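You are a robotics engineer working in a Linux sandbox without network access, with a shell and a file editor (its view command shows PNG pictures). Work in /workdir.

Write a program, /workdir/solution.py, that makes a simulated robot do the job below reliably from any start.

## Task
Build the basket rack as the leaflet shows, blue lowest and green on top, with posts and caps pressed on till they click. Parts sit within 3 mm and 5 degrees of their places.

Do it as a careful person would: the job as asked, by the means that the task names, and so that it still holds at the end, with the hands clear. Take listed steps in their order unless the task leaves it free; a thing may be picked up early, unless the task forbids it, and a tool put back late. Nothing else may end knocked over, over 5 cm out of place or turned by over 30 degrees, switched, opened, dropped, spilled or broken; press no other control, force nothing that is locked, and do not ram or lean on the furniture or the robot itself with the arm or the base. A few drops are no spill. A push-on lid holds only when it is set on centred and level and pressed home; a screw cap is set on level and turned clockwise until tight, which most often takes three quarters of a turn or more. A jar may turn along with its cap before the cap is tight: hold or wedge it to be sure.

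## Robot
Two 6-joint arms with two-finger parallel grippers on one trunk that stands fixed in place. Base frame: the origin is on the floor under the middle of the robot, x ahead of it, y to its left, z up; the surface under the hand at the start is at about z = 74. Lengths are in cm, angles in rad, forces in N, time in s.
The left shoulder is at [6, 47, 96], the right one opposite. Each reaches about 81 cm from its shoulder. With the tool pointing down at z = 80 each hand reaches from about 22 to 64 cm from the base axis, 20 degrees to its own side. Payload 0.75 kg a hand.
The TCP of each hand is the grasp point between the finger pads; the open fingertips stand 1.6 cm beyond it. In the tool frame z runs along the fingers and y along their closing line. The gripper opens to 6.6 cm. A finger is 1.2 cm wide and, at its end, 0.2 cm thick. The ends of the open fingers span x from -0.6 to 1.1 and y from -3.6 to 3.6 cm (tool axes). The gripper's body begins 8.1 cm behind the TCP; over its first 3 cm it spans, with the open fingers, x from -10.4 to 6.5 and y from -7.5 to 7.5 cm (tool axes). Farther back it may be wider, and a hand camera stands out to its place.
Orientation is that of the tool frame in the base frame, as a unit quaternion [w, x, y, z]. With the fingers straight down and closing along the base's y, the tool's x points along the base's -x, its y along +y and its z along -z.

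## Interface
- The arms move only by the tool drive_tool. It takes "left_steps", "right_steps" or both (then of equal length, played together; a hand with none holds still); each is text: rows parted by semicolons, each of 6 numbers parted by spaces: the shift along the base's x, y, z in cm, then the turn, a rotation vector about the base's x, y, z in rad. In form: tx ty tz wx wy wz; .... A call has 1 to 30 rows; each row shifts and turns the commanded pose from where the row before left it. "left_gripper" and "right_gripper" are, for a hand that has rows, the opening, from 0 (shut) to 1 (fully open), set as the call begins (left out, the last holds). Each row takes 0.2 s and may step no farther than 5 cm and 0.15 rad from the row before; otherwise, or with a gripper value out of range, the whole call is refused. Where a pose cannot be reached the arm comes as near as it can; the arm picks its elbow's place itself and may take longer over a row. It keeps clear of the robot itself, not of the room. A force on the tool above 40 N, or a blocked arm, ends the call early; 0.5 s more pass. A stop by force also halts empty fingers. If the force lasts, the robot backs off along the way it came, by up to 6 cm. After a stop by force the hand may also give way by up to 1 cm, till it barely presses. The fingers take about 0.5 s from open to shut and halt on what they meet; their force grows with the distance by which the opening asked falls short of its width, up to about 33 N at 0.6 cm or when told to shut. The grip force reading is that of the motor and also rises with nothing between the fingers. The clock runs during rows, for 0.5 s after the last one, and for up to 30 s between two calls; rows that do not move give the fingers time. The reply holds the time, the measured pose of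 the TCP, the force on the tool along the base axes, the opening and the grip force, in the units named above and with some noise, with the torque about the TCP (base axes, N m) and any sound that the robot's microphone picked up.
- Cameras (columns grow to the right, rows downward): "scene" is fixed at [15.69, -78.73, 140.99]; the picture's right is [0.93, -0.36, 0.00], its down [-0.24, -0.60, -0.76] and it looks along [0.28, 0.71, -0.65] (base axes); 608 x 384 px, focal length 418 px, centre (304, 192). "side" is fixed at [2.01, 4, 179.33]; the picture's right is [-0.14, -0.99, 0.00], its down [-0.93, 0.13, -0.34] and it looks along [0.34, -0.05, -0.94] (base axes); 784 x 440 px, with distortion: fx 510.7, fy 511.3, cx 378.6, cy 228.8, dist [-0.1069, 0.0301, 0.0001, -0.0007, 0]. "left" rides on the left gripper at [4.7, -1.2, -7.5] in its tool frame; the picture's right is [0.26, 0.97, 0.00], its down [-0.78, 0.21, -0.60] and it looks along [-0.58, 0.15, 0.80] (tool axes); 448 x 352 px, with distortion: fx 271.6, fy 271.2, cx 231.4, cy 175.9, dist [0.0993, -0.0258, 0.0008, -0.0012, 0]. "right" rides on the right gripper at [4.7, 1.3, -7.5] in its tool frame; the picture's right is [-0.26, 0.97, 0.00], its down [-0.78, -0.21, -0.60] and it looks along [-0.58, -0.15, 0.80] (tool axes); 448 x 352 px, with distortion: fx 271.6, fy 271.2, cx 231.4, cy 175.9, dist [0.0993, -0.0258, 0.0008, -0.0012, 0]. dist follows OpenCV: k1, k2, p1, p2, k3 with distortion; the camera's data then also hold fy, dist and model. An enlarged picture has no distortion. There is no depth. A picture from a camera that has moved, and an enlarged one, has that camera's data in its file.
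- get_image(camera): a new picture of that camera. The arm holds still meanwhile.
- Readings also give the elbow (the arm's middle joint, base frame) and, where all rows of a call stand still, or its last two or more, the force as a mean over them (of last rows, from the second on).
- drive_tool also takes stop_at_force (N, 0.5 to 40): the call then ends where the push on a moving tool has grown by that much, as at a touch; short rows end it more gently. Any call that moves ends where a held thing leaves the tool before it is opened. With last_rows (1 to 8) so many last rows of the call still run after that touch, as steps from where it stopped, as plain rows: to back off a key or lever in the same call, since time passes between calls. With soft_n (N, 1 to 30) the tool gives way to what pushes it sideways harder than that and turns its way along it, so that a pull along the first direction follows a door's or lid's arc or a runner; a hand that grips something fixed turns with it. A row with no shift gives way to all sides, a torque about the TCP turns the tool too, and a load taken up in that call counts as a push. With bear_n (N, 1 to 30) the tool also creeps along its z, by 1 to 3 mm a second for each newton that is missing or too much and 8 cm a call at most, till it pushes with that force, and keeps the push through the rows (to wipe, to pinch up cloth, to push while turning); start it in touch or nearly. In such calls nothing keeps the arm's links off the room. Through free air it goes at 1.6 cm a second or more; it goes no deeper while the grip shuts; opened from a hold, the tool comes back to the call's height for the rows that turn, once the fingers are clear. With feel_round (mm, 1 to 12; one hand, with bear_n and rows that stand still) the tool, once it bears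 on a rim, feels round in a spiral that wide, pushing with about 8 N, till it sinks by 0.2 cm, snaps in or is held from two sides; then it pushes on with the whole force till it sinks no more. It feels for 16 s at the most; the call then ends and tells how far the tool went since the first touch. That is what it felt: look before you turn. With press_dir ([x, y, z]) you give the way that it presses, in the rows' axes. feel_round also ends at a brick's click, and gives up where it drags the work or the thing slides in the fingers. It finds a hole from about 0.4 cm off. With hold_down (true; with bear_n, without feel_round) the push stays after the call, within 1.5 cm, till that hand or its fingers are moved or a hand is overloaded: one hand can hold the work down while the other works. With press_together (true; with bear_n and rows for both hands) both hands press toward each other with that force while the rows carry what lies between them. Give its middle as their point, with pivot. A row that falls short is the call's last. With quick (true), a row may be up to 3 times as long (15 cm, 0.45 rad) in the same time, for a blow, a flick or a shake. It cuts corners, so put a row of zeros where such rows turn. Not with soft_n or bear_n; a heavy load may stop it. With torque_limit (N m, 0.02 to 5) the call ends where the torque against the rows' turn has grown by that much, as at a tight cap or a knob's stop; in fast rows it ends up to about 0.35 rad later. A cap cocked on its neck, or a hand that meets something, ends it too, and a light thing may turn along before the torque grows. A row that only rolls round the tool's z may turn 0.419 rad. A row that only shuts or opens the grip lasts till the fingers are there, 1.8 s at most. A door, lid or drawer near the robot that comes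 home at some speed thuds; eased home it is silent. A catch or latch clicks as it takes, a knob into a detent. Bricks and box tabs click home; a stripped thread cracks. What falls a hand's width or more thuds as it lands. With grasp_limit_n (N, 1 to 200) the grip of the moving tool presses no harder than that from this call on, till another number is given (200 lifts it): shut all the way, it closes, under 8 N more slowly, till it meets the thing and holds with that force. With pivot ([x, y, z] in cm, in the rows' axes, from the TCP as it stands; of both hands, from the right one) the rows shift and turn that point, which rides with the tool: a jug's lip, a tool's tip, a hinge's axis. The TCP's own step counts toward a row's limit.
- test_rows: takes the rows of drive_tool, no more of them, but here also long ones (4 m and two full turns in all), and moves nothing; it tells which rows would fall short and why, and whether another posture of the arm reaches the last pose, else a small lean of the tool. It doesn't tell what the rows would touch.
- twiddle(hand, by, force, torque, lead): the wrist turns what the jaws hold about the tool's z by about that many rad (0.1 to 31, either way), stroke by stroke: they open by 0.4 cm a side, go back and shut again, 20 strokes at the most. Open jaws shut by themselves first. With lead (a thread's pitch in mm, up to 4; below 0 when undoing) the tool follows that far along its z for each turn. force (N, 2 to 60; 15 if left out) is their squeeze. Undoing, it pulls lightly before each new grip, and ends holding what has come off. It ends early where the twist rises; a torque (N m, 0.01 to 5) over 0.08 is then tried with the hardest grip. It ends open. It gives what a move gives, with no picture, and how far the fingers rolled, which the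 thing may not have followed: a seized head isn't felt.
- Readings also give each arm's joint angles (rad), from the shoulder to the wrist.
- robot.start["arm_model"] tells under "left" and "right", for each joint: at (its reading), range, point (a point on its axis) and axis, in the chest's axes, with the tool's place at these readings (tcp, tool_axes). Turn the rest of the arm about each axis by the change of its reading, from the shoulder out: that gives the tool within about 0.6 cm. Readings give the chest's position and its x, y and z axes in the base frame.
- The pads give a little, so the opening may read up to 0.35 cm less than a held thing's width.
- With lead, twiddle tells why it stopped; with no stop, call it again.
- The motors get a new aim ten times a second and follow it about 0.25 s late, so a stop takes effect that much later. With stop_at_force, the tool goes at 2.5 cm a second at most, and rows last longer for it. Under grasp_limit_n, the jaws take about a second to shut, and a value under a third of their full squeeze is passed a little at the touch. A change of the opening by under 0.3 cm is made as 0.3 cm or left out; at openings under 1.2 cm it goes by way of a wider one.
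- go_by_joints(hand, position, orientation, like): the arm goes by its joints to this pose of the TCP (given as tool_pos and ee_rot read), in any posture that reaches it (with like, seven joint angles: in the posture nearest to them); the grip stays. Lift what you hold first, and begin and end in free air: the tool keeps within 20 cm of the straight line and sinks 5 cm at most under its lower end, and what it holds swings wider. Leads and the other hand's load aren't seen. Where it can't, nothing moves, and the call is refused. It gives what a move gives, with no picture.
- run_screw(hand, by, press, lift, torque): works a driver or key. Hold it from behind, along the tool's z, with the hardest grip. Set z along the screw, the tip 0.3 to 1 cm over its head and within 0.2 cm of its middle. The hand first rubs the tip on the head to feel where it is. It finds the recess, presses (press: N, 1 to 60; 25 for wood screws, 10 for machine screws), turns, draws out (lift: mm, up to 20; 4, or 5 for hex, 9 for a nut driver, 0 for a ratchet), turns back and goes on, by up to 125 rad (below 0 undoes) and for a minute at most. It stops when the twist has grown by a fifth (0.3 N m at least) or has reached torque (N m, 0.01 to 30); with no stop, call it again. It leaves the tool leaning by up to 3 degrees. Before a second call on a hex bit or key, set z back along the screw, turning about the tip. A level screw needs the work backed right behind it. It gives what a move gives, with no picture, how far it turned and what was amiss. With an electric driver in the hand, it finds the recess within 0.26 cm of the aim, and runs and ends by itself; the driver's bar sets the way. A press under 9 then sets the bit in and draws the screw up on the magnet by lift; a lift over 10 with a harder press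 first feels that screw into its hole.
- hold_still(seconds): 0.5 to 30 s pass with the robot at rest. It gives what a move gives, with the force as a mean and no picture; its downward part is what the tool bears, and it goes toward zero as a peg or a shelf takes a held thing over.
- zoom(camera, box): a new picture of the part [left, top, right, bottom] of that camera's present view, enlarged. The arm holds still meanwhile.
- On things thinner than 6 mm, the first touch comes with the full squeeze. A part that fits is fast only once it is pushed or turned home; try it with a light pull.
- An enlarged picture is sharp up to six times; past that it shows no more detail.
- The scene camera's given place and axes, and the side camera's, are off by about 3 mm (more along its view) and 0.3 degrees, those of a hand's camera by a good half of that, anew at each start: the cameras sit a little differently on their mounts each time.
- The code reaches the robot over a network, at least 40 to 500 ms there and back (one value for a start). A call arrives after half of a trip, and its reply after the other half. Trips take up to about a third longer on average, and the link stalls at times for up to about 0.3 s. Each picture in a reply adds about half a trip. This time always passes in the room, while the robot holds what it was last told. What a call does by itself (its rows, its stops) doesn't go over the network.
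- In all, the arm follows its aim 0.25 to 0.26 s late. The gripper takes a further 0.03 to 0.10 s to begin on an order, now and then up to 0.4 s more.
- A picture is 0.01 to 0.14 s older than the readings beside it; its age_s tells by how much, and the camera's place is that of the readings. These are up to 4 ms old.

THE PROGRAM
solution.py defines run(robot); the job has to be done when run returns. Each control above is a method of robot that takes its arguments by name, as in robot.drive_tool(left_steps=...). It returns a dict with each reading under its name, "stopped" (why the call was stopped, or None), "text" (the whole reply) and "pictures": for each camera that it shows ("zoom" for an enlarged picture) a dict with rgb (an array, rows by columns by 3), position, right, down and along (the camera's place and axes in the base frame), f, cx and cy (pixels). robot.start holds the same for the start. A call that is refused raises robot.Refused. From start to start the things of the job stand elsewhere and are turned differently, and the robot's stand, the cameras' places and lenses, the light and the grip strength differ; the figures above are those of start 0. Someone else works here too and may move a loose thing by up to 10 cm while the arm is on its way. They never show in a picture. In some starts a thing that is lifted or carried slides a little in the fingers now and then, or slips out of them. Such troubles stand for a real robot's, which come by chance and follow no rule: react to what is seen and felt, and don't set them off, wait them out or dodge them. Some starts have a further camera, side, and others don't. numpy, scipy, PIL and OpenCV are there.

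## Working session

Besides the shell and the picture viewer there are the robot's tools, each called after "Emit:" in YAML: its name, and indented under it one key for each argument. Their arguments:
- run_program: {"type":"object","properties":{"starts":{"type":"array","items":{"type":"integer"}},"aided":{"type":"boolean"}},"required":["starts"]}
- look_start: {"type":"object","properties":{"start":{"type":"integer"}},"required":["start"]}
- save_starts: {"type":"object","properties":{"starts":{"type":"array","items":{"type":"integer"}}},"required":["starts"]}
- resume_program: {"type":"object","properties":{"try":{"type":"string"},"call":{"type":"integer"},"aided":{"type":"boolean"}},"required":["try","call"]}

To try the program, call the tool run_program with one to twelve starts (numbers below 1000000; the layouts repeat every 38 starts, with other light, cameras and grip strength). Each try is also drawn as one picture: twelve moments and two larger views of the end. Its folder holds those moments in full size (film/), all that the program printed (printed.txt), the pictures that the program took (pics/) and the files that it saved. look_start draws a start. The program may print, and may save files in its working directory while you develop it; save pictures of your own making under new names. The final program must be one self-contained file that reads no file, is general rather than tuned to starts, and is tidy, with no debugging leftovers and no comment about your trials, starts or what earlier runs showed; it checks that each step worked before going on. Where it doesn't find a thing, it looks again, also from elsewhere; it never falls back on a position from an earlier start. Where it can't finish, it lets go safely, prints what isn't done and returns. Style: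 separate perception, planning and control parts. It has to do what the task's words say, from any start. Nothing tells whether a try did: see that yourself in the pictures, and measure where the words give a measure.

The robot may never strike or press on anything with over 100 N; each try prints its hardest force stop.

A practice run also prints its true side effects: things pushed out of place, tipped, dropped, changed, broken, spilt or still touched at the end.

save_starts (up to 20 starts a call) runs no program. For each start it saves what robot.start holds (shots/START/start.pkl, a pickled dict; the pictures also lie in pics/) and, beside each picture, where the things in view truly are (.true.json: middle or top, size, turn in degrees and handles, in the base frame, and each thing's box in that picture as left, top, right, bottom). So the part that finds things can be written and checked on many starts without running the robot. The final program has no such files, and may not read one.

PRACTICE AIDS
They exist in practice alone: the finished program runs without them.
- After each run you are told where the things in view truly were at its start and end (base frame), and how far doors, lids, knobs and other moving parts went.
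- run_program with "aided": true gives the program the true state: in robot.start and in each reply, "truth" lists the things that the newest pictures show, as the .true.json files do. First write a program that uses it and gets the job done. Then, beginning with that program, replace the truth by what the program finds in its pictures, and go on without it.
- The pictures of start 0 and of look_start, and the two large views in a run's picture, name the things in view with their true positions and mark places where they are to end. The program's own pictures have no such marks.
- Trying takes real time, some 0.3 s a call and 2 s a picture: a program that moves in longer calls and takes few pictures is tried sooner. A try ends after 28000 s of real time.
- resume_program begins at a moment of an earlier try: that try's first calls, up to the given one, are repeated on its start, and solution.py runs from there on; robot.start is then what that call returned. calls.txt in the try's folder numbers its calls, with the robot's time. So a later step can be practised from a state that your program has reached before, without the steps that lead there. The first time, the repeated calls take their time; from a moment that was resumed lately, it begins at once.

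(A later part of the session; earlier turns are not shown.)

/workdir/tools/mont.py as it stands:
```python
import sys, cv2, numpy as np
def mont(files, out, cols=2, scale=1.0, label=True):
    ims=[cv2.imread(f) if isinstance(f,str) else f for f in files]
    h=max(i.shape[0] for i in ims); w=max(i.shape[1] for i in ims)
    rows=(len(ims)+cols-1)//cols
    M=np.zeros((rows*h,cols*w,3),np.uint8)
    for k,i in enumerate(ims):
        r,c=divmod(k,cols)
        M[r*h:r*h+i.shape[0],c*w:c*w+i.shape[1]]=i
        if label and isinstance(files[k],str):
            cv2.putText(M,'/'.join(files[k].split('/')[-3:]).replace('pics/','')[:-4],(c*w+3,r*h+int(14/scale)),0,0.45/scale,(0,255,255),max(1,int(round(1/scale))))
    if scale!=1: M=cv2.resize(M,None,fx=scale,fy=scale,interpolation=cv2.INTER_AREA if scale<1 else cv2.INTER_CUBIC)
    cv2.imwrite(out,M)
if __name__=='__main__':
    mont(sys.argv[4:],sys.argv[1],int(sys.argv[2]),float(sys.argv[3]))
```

```bash
cd /workdir && T(){ sed 's/^\[\([0-9]*\) [0-9]*s c[0-9]*\] */\1 /' | cut -c1-${1:-140}; }; for s in 8 9; do echo == $s; grep -B13 -A12 "SETBACK.*t click" runs/015_start$s/trace.txt | grep -v PRINT | T; done; grep -B9 "SETBACK.*cup doesn" runs/015_start9/trace.txt | T 170; echo; for d in runs/015_*; do echo -n "${d#*start}: "; grep -A1 "heard: snap" $d/trace.txt | grep -o " F[0-9]*" | tr -d '\n'; echo; done
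```

```text
== 8
580 nudge [ 0.1  0.6  0.4 -2.5 -2.4 -3.4] F0 [-0.  1.  2.]
581 nudge [-0.2  0.3 -1.6 -3.5  5.1 -2.9] F0 [ 4. 10.  2.]
582 nudge [-0.5  0.8  0.2  2.4  1.   2.5] F0 [ 5. 11.  2.]
582 lower 0.02
583 nudge [-0.2  0.   1.1  9.1 -4.8  3.3] F0 [ 3. 11.  4.]
583 lower 0.11
584 nudge [ 0.  -0.1  0.8  3.  -1.6 -3.5] F10 [ 2.  9. 10.]
585 nudge [ 0.1 -0.4  0.9  6.5 -3.1  4.7] F17 [ 1.  6. 13.]
586 nudge [ 0.3 -0.   0.8 -6.4 -0.  -2.7] F23 [-5. -8. 16.]
587 nudge [ 0.1 -0.5  1.  -0.9 -1.6  4.5] F28 [ 2.  8. 22.]
588 nudge [-0.1 -0.5  1.   1.7 -1.7 -0.3] F33 [-1.  0. 19.]
589 nudge [ 0.3  1.3  2.1 14.3 -1.4 -0.6] F0 [-1. -2. -3.]
589 press False
589 SETBACK in seat_held the cap doesn't click
589 free_hands
594 set_down <cap(31.9,-11.2,103.2) 0.2 p[ 44. -17.  76.] z[-0.1  0.4 -0.9] q[0.5 0.7 1.7 0.7 0.8 1.3] o3.9000000000000004>
598 nudge [ 0.4  1.4  0.2  5.2 -4.9 -1.7] F0 [ 2. -0.  3.]
599 nudge [ 1.5  0.4  0.8  2.4 -3.   4.1] F0 [-7. -3.  3.]
599 lower 0.08
600 grip 3.89
602 check_on cap(43.7,-16.4,75.2)
602 take_stock
602 views_of [38.44 -2.1  99.89] 1.00
603 watch True right [ 33.87 -12.36 117.89]
606 views_of [ 31.89 -11.22  74.  ] 1.00
== 9
590 nudge [ 0.6 -0.7 -1.1  2.4  4.1 -1.1] F0 [-0.  1.  2.]
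590 lower -0.11
591 nudge [ 0.3 -0.8  1.5  3.8 -0.4  3.1] F0 [ 2. -2.  4.]
592 nudge [ 0.3 -0.8  1.5  1.8  1.5  4.1] F0 [-2.  2.  3.]
593 nudge [ 0.4 -0.9  1.6  1.4  1.3  3.4] F0 [-3.  3.  1.]
593 lower 0.16
594 nudge [ 0.4 -0.1  0.7 -1.  -0.9 -0.2] F10 [ 1. -2. 13.]
595 nudge [ 0.6 -0.1  0.8 -4.1 -1.1  3.8] F17 [-0.  1. 17.]
596 nudge [ 0.3  0.3  0.2 -1.4  0.2  2.2] F23 [ 3. -3. 25.]
597 nudge [ 0.5  0.3  0.9 -3.8 -3.1  0.3] F28 [ 4. -4. 33.]
598 nudge [ 0.3  0.5  1.1  0.8 -3.8 -0.2] F33 [-1.  5. 23.]
599 nudge [ 1.2 -2.3  3.   4.4 -0.3 -4. ] F0 [-5.  9. -3.]
599 press False
599 SETBACK in seat_held the cap doesn't click
599 free_hands
605 set_down <cap(44.7,10.2,109.5) 0.0 p[32. 24. 76.] z[-0.4  0.2 -0.9] q[-0.7  0.7  1.7 -0.1  1.2 -0.1] o3.9000000000000004>
608 nudge [  3.1  -1.9   1.   -5.6 -13.7  -1.5] F0 [ 1. -1.  2.]
609 nudge [ 0.5  1.  -0.6 -3.2  1.9 -2.7] F0 [ 1. -1.  2.]
609 lower -0.06
610 grip 3.89
613 check_on cap(31.6,24.2,75.2)
613 take_stock
613 views_of [38.07  1.39 99.91] 1.00
615 watch True left [ 34.04  11.44 118.81]
618 views_of [44.5  10.62 74.  ] 1.00
822 nudge [  1.2   1.8  11.3 -15.5 -26.    2.9] F0 [ 1.  2. 13.]
823 nudge [  0.8   3.4   7.2  -2.  -12.2   4.9] F0 [-1.  5. 11.]
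824 nudge [  0.7   1.7   6.9  -8.5 -12.5   1.7] F0 [ 1.  5. 12.]
825 nudge [  0.6   1.7   6.8  -8.  -12.    1.7] F0 [ 1.  6. 13.]
829 fit_held [0.42 0.94] scene:0.34/76 right:0.02/89 left:0.10/78 side:0.11/63 slid [ -0.3   1.5  -4.  119.4   7.7  17.4] rack [-0.9  1.1  0.5 -1.4]
830 watch True right [ 33.4    0.19 111.13]
834 fit_held [0.43 0.97] scene:0.45/62 right:0.30/83 left:0.17/80 side:0.00/107 slid [  0.    1.4  -3.  184.1  -7.4  16.5] rack [ 0.2 -1.  -2.1 -0.7]
835 watch True right [ 33.17   0.18 111.06]
839 fit_held [0.38 0.98] scene:0.41/61 right:0.15/84 left:0.10/83 side:0.05/107 slid [  0.1   1.6  -3.8 148.4 -10.4  16.4] rack [-0.3  0.   0.5 -0. ]
839 SETBACK in seat_held the cup doesn't show in the fingers

1:  F23 F28 F23 F17 F23 F10 F17 F17 F23 F17 F10 F23
10:  F17 F23 F23 F28 F28 F23 F17 F17 F17 F17 F10 F17
11:  F10 F17 F23 F23 F10 F17 F17 F23 F17 F23 F23 F28
18:  F17 F23 F17 F17 F17 F17
2:  F23 F17 F17 F23 F23 F23 F17 F17 F10 F28 F23 F23
3:  F23
4:  F23 F17 F23 F23 F17 F23 F10 F23 F10 F17 F17 F10
5:  F23 F23 F17 F23 F23 F17 F28 F23 F10 F17 F17 F10
6:  F17 F17 F17 F17 F23 F28 F23 F23 F17 F17 F17 F17
7:  F17 F23 F17 F17 F23 F17 F10 F28 F17 F23 F28 F17
8:  F23 F23 F23 F17 F28 F17 F17 F17 F17 F28 F17 F17
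9:  F17 F17 F17 F28 F17 F17 F17 F28 F17 F17 F17 F10
```

```bash
cd /workdir && T(){ sed 's/^\[\([0-9]*\) [0-9]*s c[0-9]*\] */\1 /' | cut -c1-${1:-140}; }; grep -B38 "SETBACK.*cup doesn" runs/015_start9/trace.txt | head -30 | T 160; ls runs/015_start9/fit08[0-3]*.jpg
```

```text
786 nudge [ 0.8 -0.1  2.1 -4.1 -5.3 -2.4] F0 [  6. -12.   3.]
787 nudge [-0.1  0.   2.2 -3.6 -0.8 -0.9] F0 [  5. -11.   2.]
788 nudge [-0.3  0.   2.2 -4.2 -1.  -0.6] F0 [  5. -10.   2.]
789 nudge [-0.5  0.1  2.3 -3.9 -0.7 -0.5] F0 [ 4. -9.  2.]
789 lower 0.23
793 fit_held [0.94 0.98] scene:0.88/52 right:0.96/75 left:0.93/117 side:1.00/60 slid [ 0.   0.  -0.  -1.2  1.1 -1.1] rack [-0.1  0.   0.3 -0.1]
793 seated_tool err mm/mrad [-0.4  0.3 37.4 -9.7 -1.5 -1.4]
794 nudge [-0.1 -0.7  0.2 -4.9 -1.8 -0.2] F0 [ 1. -1.  3.]
795 nudge [-0.3 -0.  -3.   1.2  0.8  0.5] F0 [ 1. -3.  3.]
796 nudge [-0.2 -0.4 -0.5  0.7 -1.1  5.5] F0 [ 1. -2.  3.]
797 nudge [-0.5 -0.1 -0.8  4.4 -1.1  2.5] F0 [ 1. -3.  3.]
798 nudge [-0.4 -0.1  1.   4.   0.5  2.3] F0 [-4.  8.  0.]
798 lower 0.10
799 nudge [ 0.3 -0.2  0.8 -1.4 -0.1 -0.3] F6 [-2.  2.  8.]
800 nudge [ 0.5 -0.7  0.  -3.7  0.3 -2.8] F0 [-2.  2.  5.]
800 press False
801 grip 2.09
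802 inspect divider(38.2,1.2,99.3) [ 0.   0.  23.3]
806 fit_seated [0.93 0.98] scene:1.00/47 right:0.92/75 left:0.88/119 side:1.00/29 slid [ 0.3 -0.3  1.1  3.3  0.2  0.6] rack [-0.4 -1.2  0.2  0.5]
806 mount
806 make_room
806 pick T[0.6 left w0.2 sk0.0 <cup(25.6,46.8,76.5) 0.5 p[28. 48. 78.] z[ 0.  0. -1.] q[0.  0.1 2.6 0.  0.5 1. ] o2.05> -> <0 0.1 p[ 39.  15. 101.] z[ 0.  0. -1
810 check_on cup(25.7,46.8,76.5)
812 nudge [-0.4 -0.4 -0.4  0.9 -0.9  1.3] F0 [2. 0. 4.]
813 grip 0.20
814 seat_held <0 0.1 p[ 39.  15. 101.] z[ 0.  0. -1.] q[-0.8  0.3  1.2  0.   1.5 -0.8] o2.05> [11.4  0.  22.8]
816 watch True right [ 39.56  -2.77 111.91]
820 fit_held [0.94 0.93] scene:0.99/90 right:0.95/116 left:0.89/94 side:0.89/54 slid [ 1.  -0.7  4.6  2.7  3.  -5.4] rack [ 0.7 -0.2  0.2 -0.3]
820 seated_tool err mm/mrad [ 0.6 -2.5 64.6 -8.  -3.5 -1.6]
822 nudge [  1.2   1.8  11.3 -15.5 -26.    2.9] F0 [ 1.  2. 13.]
runs/015_start9/fit0806.jpg
runs/015_start9/fit0820.jpg
runs/015_start9/fit0829.jpg
runs/015_start9/fit0834.jpg
runs/015_start9/fit0839.jpg
```

```bash
cd /workdir && python tools/mont.py tmp/b.png 1 0.9 runs/015_start9/fit0820.jpg runs/015_start9/fit0829.jpg; grep -h -A2 "seat_held.*22.8\]" runs/015_*/trace.txt | grep fit_held | sed 's/.*slid/slid/; s/rack.*//' | head -24 | paste - - 
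```

```text
slid [-0.2  1.1  4.8 -3.4 21.7 -6.8] 	slid [-0.2  1.3 -1.6 -3.8  2.4  5.2] 
slid [-0.6 -3.   0.2 -0.9  3.4 -8.1] 	slid [-0.1 -0.7 -1.2  3.5  1.2 -1.2] 
slid [-0.1  0.9  0.2  0.9  1.5  1.4] 	slid [-0.1  0.6 -1.2  0.4 -1.4 -3.4] 
slid [ 0.9 -0.5 -0.3  4.2  1.   3.3] 	slid [-0.1  0.  -0.4 -4.7 -3.3  3.6] 
slid [ 0.2 -0.9  0.2 -4.  -2.2  1.9] 	slid [-0.1 -0.  -0.1  3.6 -3.  -5.5] 
slid [-0.1 -0.9 -0.3 -3.7 -4.4 -2.2] 	slid [ 0.2  0.1 -0.1 -5.5 -0.6 -4. ] 
slid [-0.2 -0.6 -0.1  0.8 -1.4 -1.6] 	slid [ 0.3 -0.3 -0.6 -3.3  0.1 -5.4] 
slid [ 0.3 -0.1 -0.2  2.4  4.4  3.9] 	slid [ 0.4 -0.1  0.7  3.2 -1.8  8.5] 
slid [ 0.3 -0.4  0.3 -2.8 -5.1 -1.1] 	slid [-0.7 -0.2  0.3  3.   0.3 -0. ] 
slid [ 1.  -0.7  4.6  2.7  3.  -5.4] 	slid [-0.4  0.5  0.6 -2.5 34.1 -3.6] 
slid [ 0.3  0.8 -1.3 -4.1 -3.1 -1.3] 	
```

View /workdir/tmp/b.png

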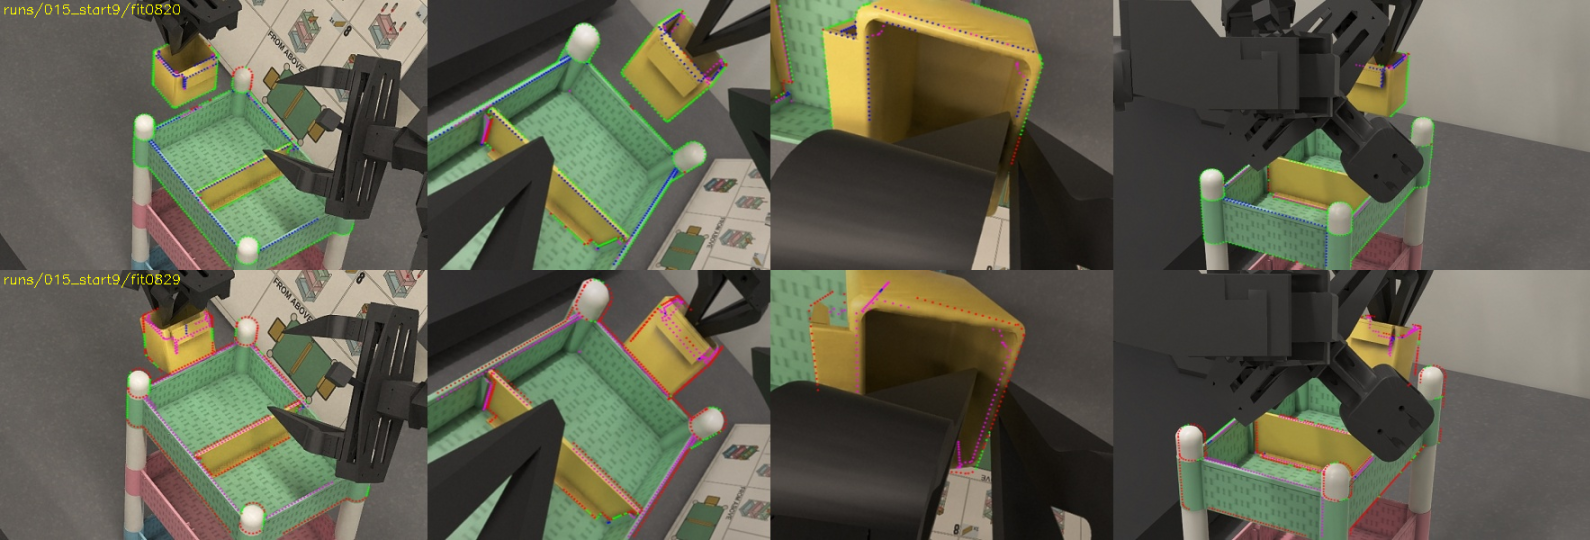

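```bash
cd /workdir && T(){ sed 's/^\[\([0-9]*\) [0-9]*s c[0-9]*\] */\1 /' | cut -c1-${1:-140}; }; sed -n 1p runs/015_start18/trace.txt | T 600; sed -n '/^\[3[2-9][0-9] /,/^\[530 /p' runs/015_start18/trace.txt | grep "set_aside\|check_on\|SETB\|refit\|strays \[.\+\]\|lower [1-9]" | T 100
```

```text
42 survey 18 pink(51.8,33.5,76.8) green(59.5,-29.9,76.8) cup(40.7,-32.2,76.5) divider(35.1,-18.9,76.0) blue(49.3,6.5,76.8) cup(29.2,8.3,76.5) post(64.4,-10.0,75.0) post(44.0,-45.5,75.0) post(33.4,35.2,75.0) post(32.1,16.2,75.0) post(26.6,28.6,75.0) post(29.1,-39.5,75.0) post(26.4,-33.7,75.0) post(36.4,26.8,75.0) cap(49.0,-8.9,75.2) cap(25.1,19.0,75.2) cap(39.0,-12.3,75.2) cap(30.9,-29.5,75.2) site [33.  0.] 1.75
332 set_aside post(64.4,-10.0,75.0)
332 set_aside post(64.4,-10.0,75.0)
332 set_aside green(59.5,-29.9,76.8)
332 set_aside cap(49.0,-8.9,75.2)
336 check_on cap(49.0,-8.9,75.2)
348 check_on cap(48.3,-37.1,75.2)
348 set_aside post(64.4,-10.0,75.0)
348 set_aside post(64.4,-10.0,75.0)
348 set_aside green(59.5,-29.9,76.8)
348 set_aside cap(39.0,-12.3,75.2)
350 check_on cap(39.0,-12.3,75.2)
363 check_on cap(48.1,-43.0,75.2)
363 set_aside post(64.4,-10.0,75.0)
363 set_aside post(64.4,-10.0,75.0)
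363 set_aside green(59.5,-29.9,76.8)
363 set_aside divider(35.1,-18.9,76.0)
367 check_on divider(35.1,-18.9,76.0)
381 check_on divider(39.0,-24.9,76.0)
381 set_aside post(64.4,-10.0,75.0)
381 set_aside post(64.4,-10.0,75.0)
381 set_aside green(59.5,-29.9,76.8)
381 set_aside divider(39.0,-24.9,76.0)
385 check_on divider(39.0,-24.9,76.0)
397 check_on divider(41.9,-44.5,76.0)
397 set_aside post(64.4,-10.0,75.0)
397 set_aside post(64.4,-10.0,75.0)
397 set_aside green(59.5,-29.9,76.8)
397 set_aside cup(40.7,-32.2,76.5)
401 check_on cup(40.7,-32.2,76.5)
413 check_on cup(40.6,-22.1,76.5)
413 SETBACK in mount no grasp on the post is in reach
425 refit cap(30.9,-29.6,75.2) [0.59 64]
425 set_aside post(64.4,-10.0,75.0)
425 set_aside post(64.4,-10.0,75.0)
425 set_aside green(59.5,-30.0,76.8)
425 set_aside cup(40.6,-22.0,76.5)
429 check_on cup(40.6,-22.1,76.5)
442 check_on cup(43.6,-31.0,76.5)
442 set_aside post(64.4,-10.0,75.0)
442 set_aside post(64.4,-10.0,75.0)
442 set_aside green(59.5,-30.0,76.8)
442 set_aside cup(43.6,-31.0,76.5)
446 check_on cup(43.5,-31.0,76.5)
458 check_on cup(37.6,-23.4,76.5)
458 set_aside post(64.4,-10.0,75.0)
458 set_aside post(64.4,-10.0,75.0)
458 set_aside green(59.5,-30.0,76.8)
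462 check_on green(59.5,-30.0,76.8)
470 lower 1.36
470 SETBACK in set_down something is under the basket
485 check_on green(59.6,-30.2,76.8)
493 refit cup(37.6,-23.4,76.5) [0.00 177]
493 refit cap(48.1,-43.0,75.2) [0.69 65]
493 refit cap(30.8,-29.4,75.2) [0.61 74]
493 strays [cup(40.0,-12.2,76.5)]
497 set_aside post(64.4,-10.0,75.0)
497 set_aside post(64.4,-10.0,75.0)
497 set_aside green(59.5,-30.2,76.8)
501 check_on green(59.6,-30.3,76.8)
518 refit green(36.0,-31.0,76.8) [0.27 571]
518 SETBACK in check_on the basket isn't where it was
530 refit green(36.0,-31.0,76.8) [0.35 503]
```

```bash
cd /workdir && ls runs/015_start18/film | head -20; python tools/mont.py tmp/b.png 3 0.8 $(ls runs/015_start18/film/* | sed -n '5p;6p;7p')
```

```text
00_0s.png
01_41s.png
02_95s.png
03_139s.png
04_197s.png
05_303s.png
06_421s.png
07_642s.png
08_750s.png
09_876s.png
10_1079s.png
11_1194s.png
```

View /workdir/tmp/b.png

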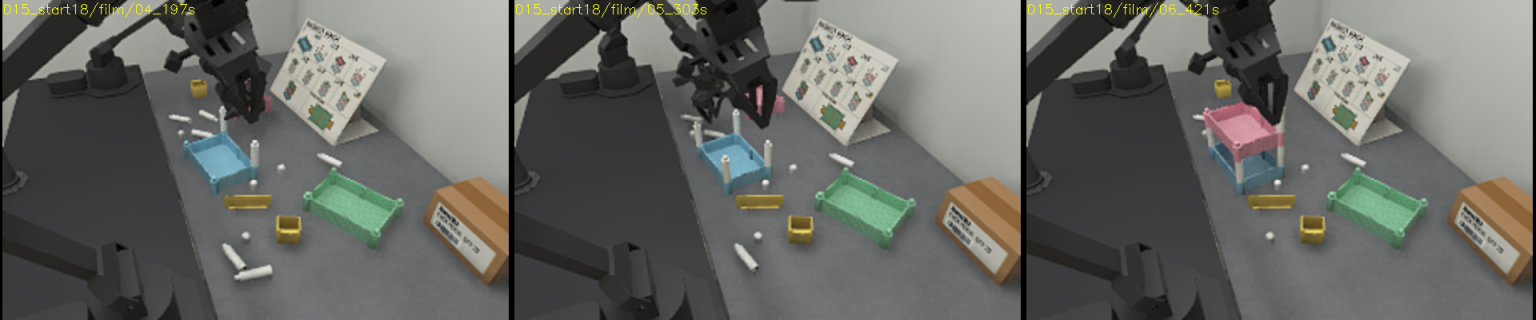

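```bash
cd /workdir && ls && wc -l src/*.py && nproc
```

```text
exp
pics
runs
shots
solution.py
src
start0
tmp
tools
   106 src/a0_head.py
    69 src/b0_kin.py
    61 src/b1_model.py
   158 src/c0_shapes.py
   113 src/c1_parts.py
   388 src/d0_vision.py
   152 src/d1_detect.py
    96 src/d2_survey.py
    65 src/d3_eyes.py
   139 src/d4_track.py
   188 src/e0_room.py
   282 src/e1_grasp.py
   161 src/f0_control.py
   502 src/g0_task.py
  2480 total
2
```

```bash
cd /workdir && cat src/f0_control.py
```

```text
# =============================================================================
# Control
# =============================================================================

COMPLIANCE = np.array([4.0, 3.6, 3.2, 8.0, 5.5, 45.0]) * 1e-3      # rad per N m
LEAST_REVERSAL = np.array([0.8, 5.0, 1.5, 2.0, 2.0, 3.0]) * 1e-3   # not worth turning a joint back for
ERROR_WEIGHTS = np.array([1, 1, 0.5, 6, 6, 6])


class Setback(Exception):
    """A step didn't go as planned."""


class Arm:
    """Moves one arm along paths of true joint angles, allowing for its sag and friction."""

    def __init__(self, robot, side):
        self.robot, self.side = robot, side
        self.model = ArmModel(side, robot.start)
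        self.clicks = 0
        self.note(robot.start)
        self.guess_aim()

    def note(self, reply):
        def reading(name):
            return np.asarray(reply[f"{self.side}_{name}"], float)
        q = self.model.from_readings(reading("joint angles"))
        rest = reading("tool_pos") - self.model.tool(q)[:3, 3]
        self.read_q = q + np.clip(np.linalg.pinv(self.model.jacobian(q)[:3]) @ rest, -1e-3, 1e-3)
        self.opening = float(reading("opening"))
        self.force = reading("mean force" if f"{self.side}_mean force" in reply else "force")
        self.clicks += sum(line.count("snap") + line.count("click")
                           for line in reply["text"].splitlines() if line.startswith("heard"))
        self.reply = reply

    @property
    def q(self):
        return self.read_q + self.model.offsets(self.read_q)

    @property
    def tool(self):
        return self.model.true_tool(self.q)

    def sag(self, q):
        """How far the joints give under the arm's weight and the tool's downward push."""
        return COMPLIANCE * (self.model.gravity(q) + self.push / 100 * self.model.jacobian(q)[2])

    def friction(self, q):
        """How far an aim has to be ahead of its joint to move it."""
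        return 1e-3 * (np.array([2.0, 10.0, 3.0, 2.0, 4.5, 3.0])
                       + np.array([0, 1.3, 1.6, 0, 0, 0]) * np.abs(self.model.gravity(q)))

    def guess_aim(self):
        """Takes the commanded pose to be what holds the arm where it is, without friction."""
        self.push = 0.0
        self.lead = np.zeros(6)         # how far each motor's aim is ahead of its joint, sag apart
        self.aim = self.model.tool(self.read_q - self.sag(self.read_q))

    def call(self, control, **arguments):
        try:
            self.note(getattr(self.robot, control)(**arguments))
        except self.robot.Refused as refusal:
            self.guess_aim()
            raise Setback(f"the {self.side} arm refused: {refusal}") from None
        if self.reply["stopped"]:
            self.guess_aim()
            raise Setback(f"the {self.side} arm was stopped: {self.reply['stopped']}")
        aim = self.model.joints(self.aim, self.read_q)
        if aim is not None:
            self.lead = aim + self.sag(self.read_q) - self.read_q

    def reset_aim(self):
        """Learns the commanded pose anew by giving one outright; in free air only."""
        self.guess_aim()
        turn = rotation_vector(self.aim[:3, :3])
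        quaternion = np.r_[math.cos(norm(turn) / 2), math.sin(norm(turn) / 2) * unit(turn)]
        self.call("go_by_joints", hand=self.side, position=self.aim[:3, 3].tolist(),
                  orientation=quaternion.tolist())

    def send(self, aims, opening=None, **options):
        """Plays the tool poses as rows."""
        if opening is not None:
            options[f"{self.side}_gripper"] = opening / FULL_OPENING
        for first in range(0, len(aims), 30):
            rows = []
            for aim in aims[first:first + 30]:
                row = np.round(difference(aim, self.aim), 5)
                self.aim = nudged(self.aim, row)
                rows.append(" ".join(f"{value:.5f}" for value in row))
            self.call("drive_tool", **{f"{self.side}_steps": "; ".join(rows)}, **options)

    def follow(self, path, pace=1.0, rest=0, opening=None, **options):
        """Moves through the true joint angles of a path, at a share of the top speed."""
        q, lead, aims = self.read_q, self.lead, []
        start = q - self.sag(q) + lead
        for waypoint in path:
            goal = waypoint - self.model.offsets(waypoint)
            travel = goal - q
            lead = np.where(np.abs(travel) > 1e-3, np.sign(travel) * self.friction(goal), lead)
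            end = goal - self.sag(goal) + lead
            aims += self.rows_between(start, end, pace)
            q, start = goal, end
        self.send(aims + aims[-1:] * rest, opening, **options)

    def rows_between(self, start, end, pace):
        for count in itertools.count(1):
            poses = [self.model.tool(start + (end - start) * k / count) for k in range(count + 1)]
            steps = np.array([difference(b, a) for a, b in zip(poses, poses[1:])])
            if max(norm(steps[:, :3], axis=1).max() / 4.8, norm(steps[:, 3:], axis=1).max() / 0.145) <= pace:
                return poses[1:]

    def nudge(self, pose, push=0.0):
        """One correction toward a true pose close by, bearing down with so many newtons."""
        jacobian = self.model.jacobian(self.q) * ERROR_WEIGHTS[:, None]
        error = difference(pose, self.tool) * ERROR_WEIGHTS
        travel = np.linalg.solve(jacobian, error)
        friction = self.friction(self.read_q)
        moving = np.abs(travel) > np.where(travel * self.lead < 0, LEAST_REVERSAL, 7e-4)
        travel = np.linalg.lstsq(jacobian * moving, error, rcond=None)[0]
        way = np.sign(travel) * moving
        lead = np.where(moving, way * np.maximum(way * self.lead, 0.95 * friction), self.lead)
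        start = self.read_q - self.sag(self.read_q) + self.lead
        self.push = push
        end = (self.read_q - self.sag(self.read_q) + travel
               + np.clip(lead, -friction - 0.005, friction + 0.005))
        aims = self.rows_between(start, end, 0.25)
        self.send(aims + aims[-1:] * 2)

    def settle(self, pose, tolerance=0.1, rounds=4):
        """Corrects the aim until the readings put the tool at the true pose."""
        for _ in range(rounds):
            if norm(difference(pose, self.tool) * ERROR_WEIGHTS) > tolerance:
                self.nudge(pose)

    def lower(self, pose, step):
        """Comes down to a pose in steps, till it is there or meets something; gives the height left."""
        stalls = 0
        while True:
            height = self.tool[2, 3] - pose[2, 3]
            if height < 0.12 or stalls == 2:
                return height
            self.nudge(shifted(pose, max(height - step, 0) * UP))
            gained = height - self.tool[2, 3] + pose[2, 3]
            stalls = stalls + 1 if gained < 0.3 * min(step, height) else 0

    def press(self, forces):
        """Bears down harder and harder till a click is heard, then eases off; tells if it was."""
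        pose, clicks = self.tool, self.clicks
        for force in forces:
            pose[2, 3] = self.tool[2, 3] - 0.1
            self.nudge(pose, force)
            if self.clicks > clicks:
                break
        pose[2, 3] = self.tool[2, 3]
        self.nudge(pose)
        return self.clicks > clicks

    def grip(self, opening):
        self.send([self.aim], opening)
```

```bash
cd /workdir && sed -n 1,270p src/g0_task.py
```

```text
# =============================================================================
# The job
# =============================================================================

# Postures of the right arm that show the table and bring out its errors; mirrored for the left.
SURVEY_POSTURES = np.array([
    [0.39, 0.08, 1.97, 0.99, 0.38, 1.37], [-0.19, -0.40, 2.14, 0.71, 1.14, 1.57],
    [0.55, 0.22, 1.65, -0.03, 1.94, -0.04], [0.95, -0.03, 1.90, -0.05, 1.24, -0.86],
    [0.17, 0.06, 1.68, -0.46, 1.31, -1.66], [0.82, 0.55, 1.06, -0.59, 1.38, -1.29],
    [0.90, 0.49, 1.36, -0.92, 1.56, -1.77], [1.54, 0.05, 2.20, -1.20, 0.93, -1.60]])
# Height above its seat at which a part first meets the rack.
ENTRY = {"post": PEG_LENGTH, "cap": PEG_LENGTH, "basket": PEG_LENGTH, "divider": 4.2, "cup": 1.45}
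EMPTY = 0.1             # fingers that shut farther than this hold nothing
ATTEMPTS = 6
HANDY, UTMOST = 3.6, 18.0      # costs of a transfer that is taken at once, and of one that is still tried
SEAT_SHIFT, SEAT_TURN = 0.25, math.radians(4.5)     # how far off its seat a part may be
CLICK_FORCES = (10, 17, 23, 28, 33)


class Builder:
    def __init__(self, robot):
        self.arms = {side: Arm(robot, side) for side in SIDES}
        self.eyes = Eyes(robot, self.arms)
        eyes = [placement.pose()[:3, 3] for placement in self.eyes.fixed.values()]
        self.parking = {side: parking_posture(arm.model, eyes) for side, arm in self.arms.items()}
        self.loose, self.region, self.rack = [], None, Rack(np.eye(4))
        self.holder = self.held = self.hold = self.origin = None
        self.focus = np.array([43, 0, TABLE])       # where the work is going on
        self.prepared = 0                           # the last step for which room has been made
        self.fumbled = []                           # grasps with which the present step has gone wrong

    # ---- What is where

    @property
    def scene(self):
        return [*self.loose, *self.rack.seats]

    def parts(self, kind, colour):
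        return [body for body in self.loose if (body.kind, body.colour) == (kind, colour)]

    def other(self, arm):
        return next(other for other in self.arms.values() if other is not arm)

    def nearer(self, point):
        return min(self.arms.values(), key=lambda arm: norm(arm.model.shoulder - point))

    def room_among(self, side, bodies, other_q):
        other = self.other(self.arms[side])
        solids = [*((body.shape, body.pose) for body in bodies), *arm_solids(other.model, other_q),
                  (finger_shape(other.opening), other.model.true_tool(other_q))]
        return Room(self.arms[side].model, solids, self.region)

    def room(self, side, without=None, stage=None):
        """An arm's room with the other parked: now, or at a later one of the leaflet's steps."""
        bodies = self.scene
        if stage is not None:
            needed = [step[:2] for step in STEPS[stage:]]
            bodies = [body for body in self.loose if (body.kind, body.colour) in needed]
            bodies += [Body(kind, colour, self.rack.pose @ seat)
                       for kind, colour, seats in STEPS[:stage] for seat in seats]
        return self.room_among(side, [body for body in bodies if body is not without],
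                               self.parking[self.other(self.arms[side]).side])

    def room_now(self, arm):
        if self.holder:
            self.held.set_pose(self.holder.tool @ self.hold)
        bodies = [body for body in self.scene if not (arm is self.holder and body is self.held)]
        return self.room_among(arm.side, bodies, self.other(arm).q)

    def survey(self):
        for arm in self.arms.values():
            arm.reset_aim()
            arm.follow([np.r_[arm.q[0], PARKED[1:5], arm.q[5]], PARKED, self.parking[arm.side]], rest=1)
        survey = Survey()
        for name in self.eyes.fixed:
            survey.add(self.eyes.look(name), trusted=True)
        for side, arm in self.arms.items():
            for q in SURVEY_POSTURES:
                arm.follow([q * arm.model.signs], rest=1)
                survey.add(self.eyes.look(side))
            arm.follow([self.parking[side]])
        survey.review()
        self.loose = survey.bodies
        for body in self.loose:
            body.set_pose(body.pose)
        if not self.loose:
            raise Setback("no parts show")
        self.region = Region(self.loose)
        if missing_from(self.loose):
            self.take_stock()
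        self.rack.move(choose_site(self.region, [body for body in self.loose if body.colour != "blue"]))

    def check_on(self, arm, body):
        """Fits a loose body anew as the arm sees it; a setback if it isn't there."""
        views = self.eyes.look_at([body], self.scene, [arm.side, *self.eyes.fixed])
        if refit_resting(views, body, self.scene, arm.side)[0] <= BORNE_OUT:
            raise Setback(f"the {body.kind} isn't where it was")

    def views_of(self, spot, steepness):
        """Views of the surroundings of a spot, by the nearer hand and the fixed cameras."""
        arm = self.nearer(spot)
        self.park(self.other(arm))
        self.watch(arm, spot, 30.0, steepness)
        around = spot + block((-17, 17), (-17, 17), (TABLE - spot[2], 5))
        return [view.frozen() for view in (self.eyes.look(arm.side),
                                           *(self.eyes.look(name, around) for name in self.eyes.fixed))]

    def take_stock(self):
        """Checks the parts round the focus, and searches farther and farther for any that are gone."""
        if self.rack.seats and not any(
                find_rack(self.views_of(self.rack.top_tier()[0].middle, steepness), self.rack, self.loose)
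                for steepness in (1.0, 0.6)):
            raise Setback("the rack doesn't show")
        first = np.r_[self.focus[:2], TABLE]
        grid = np.array(list(itertools.product((28, 43, 58), np.arange(-52, 53, 21), [TABLE])), float)
        spots = [first, *(body.middle for body in self.rack.top_tier()[:1]),
                 *grid[np.argsort(norm(grid - first, axis=1))]]
        phantoms = []
        for steepness, spot in itertools.product((1.0, 0.6), spots):
            views = self.views_of(spot, steepness)
            for body in list(self.loose):
                if norm(body.middle[:2] - spot[:2]) < 12 + body.shape.radius:
                    share, count = refit_resting(views, body, self.scene)
                    if share < DOUBTFUL and count >= 12:
                        self.loose.remove(body)
            for body in find_strays(views, self.scene, phantoms):
                both = views[:1] + self.views_of(body.middle, 1.6 - steepness)
                body, sightings = best_fitting(look_alikes(body), slackened(both), self.scene, (8, 4, 2))
                body.set_pose(body.pose)
                real = consensus([s.view for s in sightings], body, self.scene) > BORNE_OUT
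                (self.loose if real else phantoms).append(body)
            if not missing_from(self.scene):
                return
        print("Not found:", ", ".join(f"{colour} {kind}" for kind, colour in missing_from(self.scene)))

    def measure_held(self, focus):
        """Finds how the held part sits in the fingers; if it shows poorly, the other hand looks too."""
        arm, body = self.holder, self.held
        if arm.opening < EMPTY:
            raise Setback(f"the {body.kind} has slipped out")
        for steepness in (None, 0.5, 0.85):
            if steepness and not self.watch(self.other(arm), focus + 3 * UP, 26.0, steepness):
                break
            body.set_pose(arm.tool @ self.hold)
            views = self.eyes.look_at([body, *self.rack.top_tier()], self.scene, self.eyes.lenses, focus)
            body.set_pose(arm.tool @ self.hold)
            part_share, rack_share = fit_with_rack(views, body, held_placements(body, arm.tool),
                                                   self.rack, self.scene, arm.side)
            if min(part_share, rack_share) > BORNE_OUT:
                break
        if rack_share < DOUBTFUL:
            raise Setback("the rack isn't where it was")
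        if part_share < DOUBTFUL:
            raise Setback(f"the {body.kind} doesn't show in the fingers")
        self.hold = inverse(arm.tool) @ body.pose

    def inspect(self, body, seat):
        """Checks by sight that a loose body sits in its seat; a setback if it doesn't."""
        middle = frame(body.shape.middle)
        for steepness in (None, 0.9, 0.6):
            body.set_pose(self.rack.pose @ seat)
            self.focus = body.middle
            if steepness:
                self.watch(self.nearer(body.middle), body.middle, 24.0, steepness)
            views = self.eyes.look_at([body, *self.rack.top_tier()], self.scene, self.eyes.lenses, body.middle)
            free = Placement.near(body.pose, [0.3] * 3 + [0.03] * 3, frame(body.middle))
            shares = fit_with_rack(views, body, [free], self.rack, self.scene)
            error = difference(body.pose @ middle, self.rack.pose @ seat @ middle)
            if min(shares) > BORNE_OUT and norm(error[:3]) < SEAT_SHIFT and norm(error[3:]) < SEAT_TURN:
                return
        raise Setback(f"the {body.kind} doesn't sit in its seat")

    # ---- Moves

    def load(self, arm):
        return moved_probes(self.hold, part_probes(self.held.kind)) if arm is self.holder else None

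    def travel(self, arm, q, opening=None):
        route = None if q is None else self.room_now(arm).route(arm.q, q, opening or arm.opening, self.load(arm))
        if route is None:
            raise Setback(f"the {arm.side} arm has no clear way")
        arm.follow(route, rest=1, opening=opening)

    def slide(self, arm, pose, pace=0.5):
        q, path = arm.q, []
        way = difference(pose, arm.tool)
        count = math.ceil(norm(way[:3]) / 2.2 + 1e-3)
        for k in range(count):
            q = arm.model.true_joints(nudged(arm.tool, way * (k + 1) / count), q)
            if q is None:
                raise Setback(f"the {arm.side} arm doesn't reach")
            path.append(q)
        arm.follow(path, pace, rest=1)

    def park(self, arm):
        if np.abs(arm.q - self.parking[arm.side]).max() > 0.1:
            self.travel(arm, self.parking[arm.side])

    def withdraw(self, arm):
        """Draws the hand away from what it is close to."""
        room = self.room_now(arm)

        def clearance(way):
            path = room.straight(arm.tool, shifted(arm.tool, way), 1.5)
            return sum(room.clearance(q, arm.opening) for q in path) if path else -np.inf

        back = -arm.tool[:3, 2]
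        ways = [UP] if arm is self.holder else [unit(UP + back), UP, back]
        way = max((STANDOFF * way for way in ways), key=clearance)
        if room.clearance(arm.q, arm.opening, self.load(arm)) < 2 and clearance(way) > -np.inf:
            self.slide(arm, shifted(arm.tool, way))

    def watch(self, arm, target, distance, steepness):
        """Turns an arm's camera on a point, if it can."""
        route = vantage(self.room_now(arm), arm.q, target, distance, steepness)
        if route:
            arm.follow(route, rest=1, opening=FULL_OPENING)
        return bool(route)

    def pick(self, transfer):
        arm, stance, grasp = self.arms[transfer.side], transfer.pick, transfer.grasp
        body, self.focus = stance.subject, stance.subject.middle
        self.origin = stance
        self.park(self.other(arm))
        self.travel(arm, stance.room.posture(shifted(stance.tool, stance.way)), stance.opening)
        planned = body.pose
        self.check_on(arm, body)
        motion = body.pose @ inverse(planned)
        if body.kind == "cap" or body.pose[2, 2] > 0.9 and body.kind == "post":
            motion = frame(body.pose[:3, 3] - planned[:3, 3])
        tool = motion @ stance.tool
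        self.slide(arm, shifted(tool, 0.25 * UP))
        arm.nudge(tool)
        arm.settle(tool, 0.14, 2)
        arm.grip(0.0)
        width = arm.opening
        if not max(grasp.width - 0.4, EMPTY) < width < grasp.width + 0.1 + 2 * abs(grasp.skew):
            arm.grip(stance.opening)
            raise Setback(f"the fingers shut to {width:.2f} cm on the {body.kind}")
        self.holder, self.held, body.raised = arm, body, True
        self.hold = inverse(arm.tool) @ tool @ inverse(grasp.pose)
        self.slide(arm, shifted(tool, stance.lift))

    def let_go(self, stance):
        arm = self.holder
        arm.grip(stance.opening)
        self.held.raised = False
        self.holder = self.held = None
        self.slide(arm, shifted(arm.tool, stance.way))

    def set_down(self, stance):
        arm, body = self.holder, self.held
        self.travel(arm, stance.room.posture(shifted(stance.tool, stance.lift)))
        self.focus = stance.tool[:3, 3]
        self.slide(arm, shifted(stance.tool, 0.6 * UP))
        if arm.lower(stance.tool, 0.6) > 0.8 and stance is not self.origin:
            raise Setback(f"something is under the {body.kind}")
        body.set_pose(stance.tool @ inverse(stance.grasp.pose))
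        self.let_go(stance)
        self.check_on(arm, body)

    def free_hands(self):
        """Brings the arms into free air, and puts a held part back where it was taken from."""
        for arm in self.arms.values():
            arm.call("hold_still", seconds=1.0)
        if self.holder and self.holder.opening < EMPTY:
            self.focus = self.holder.tool[:3, 3]
            self.loose.remove(self.held)
```

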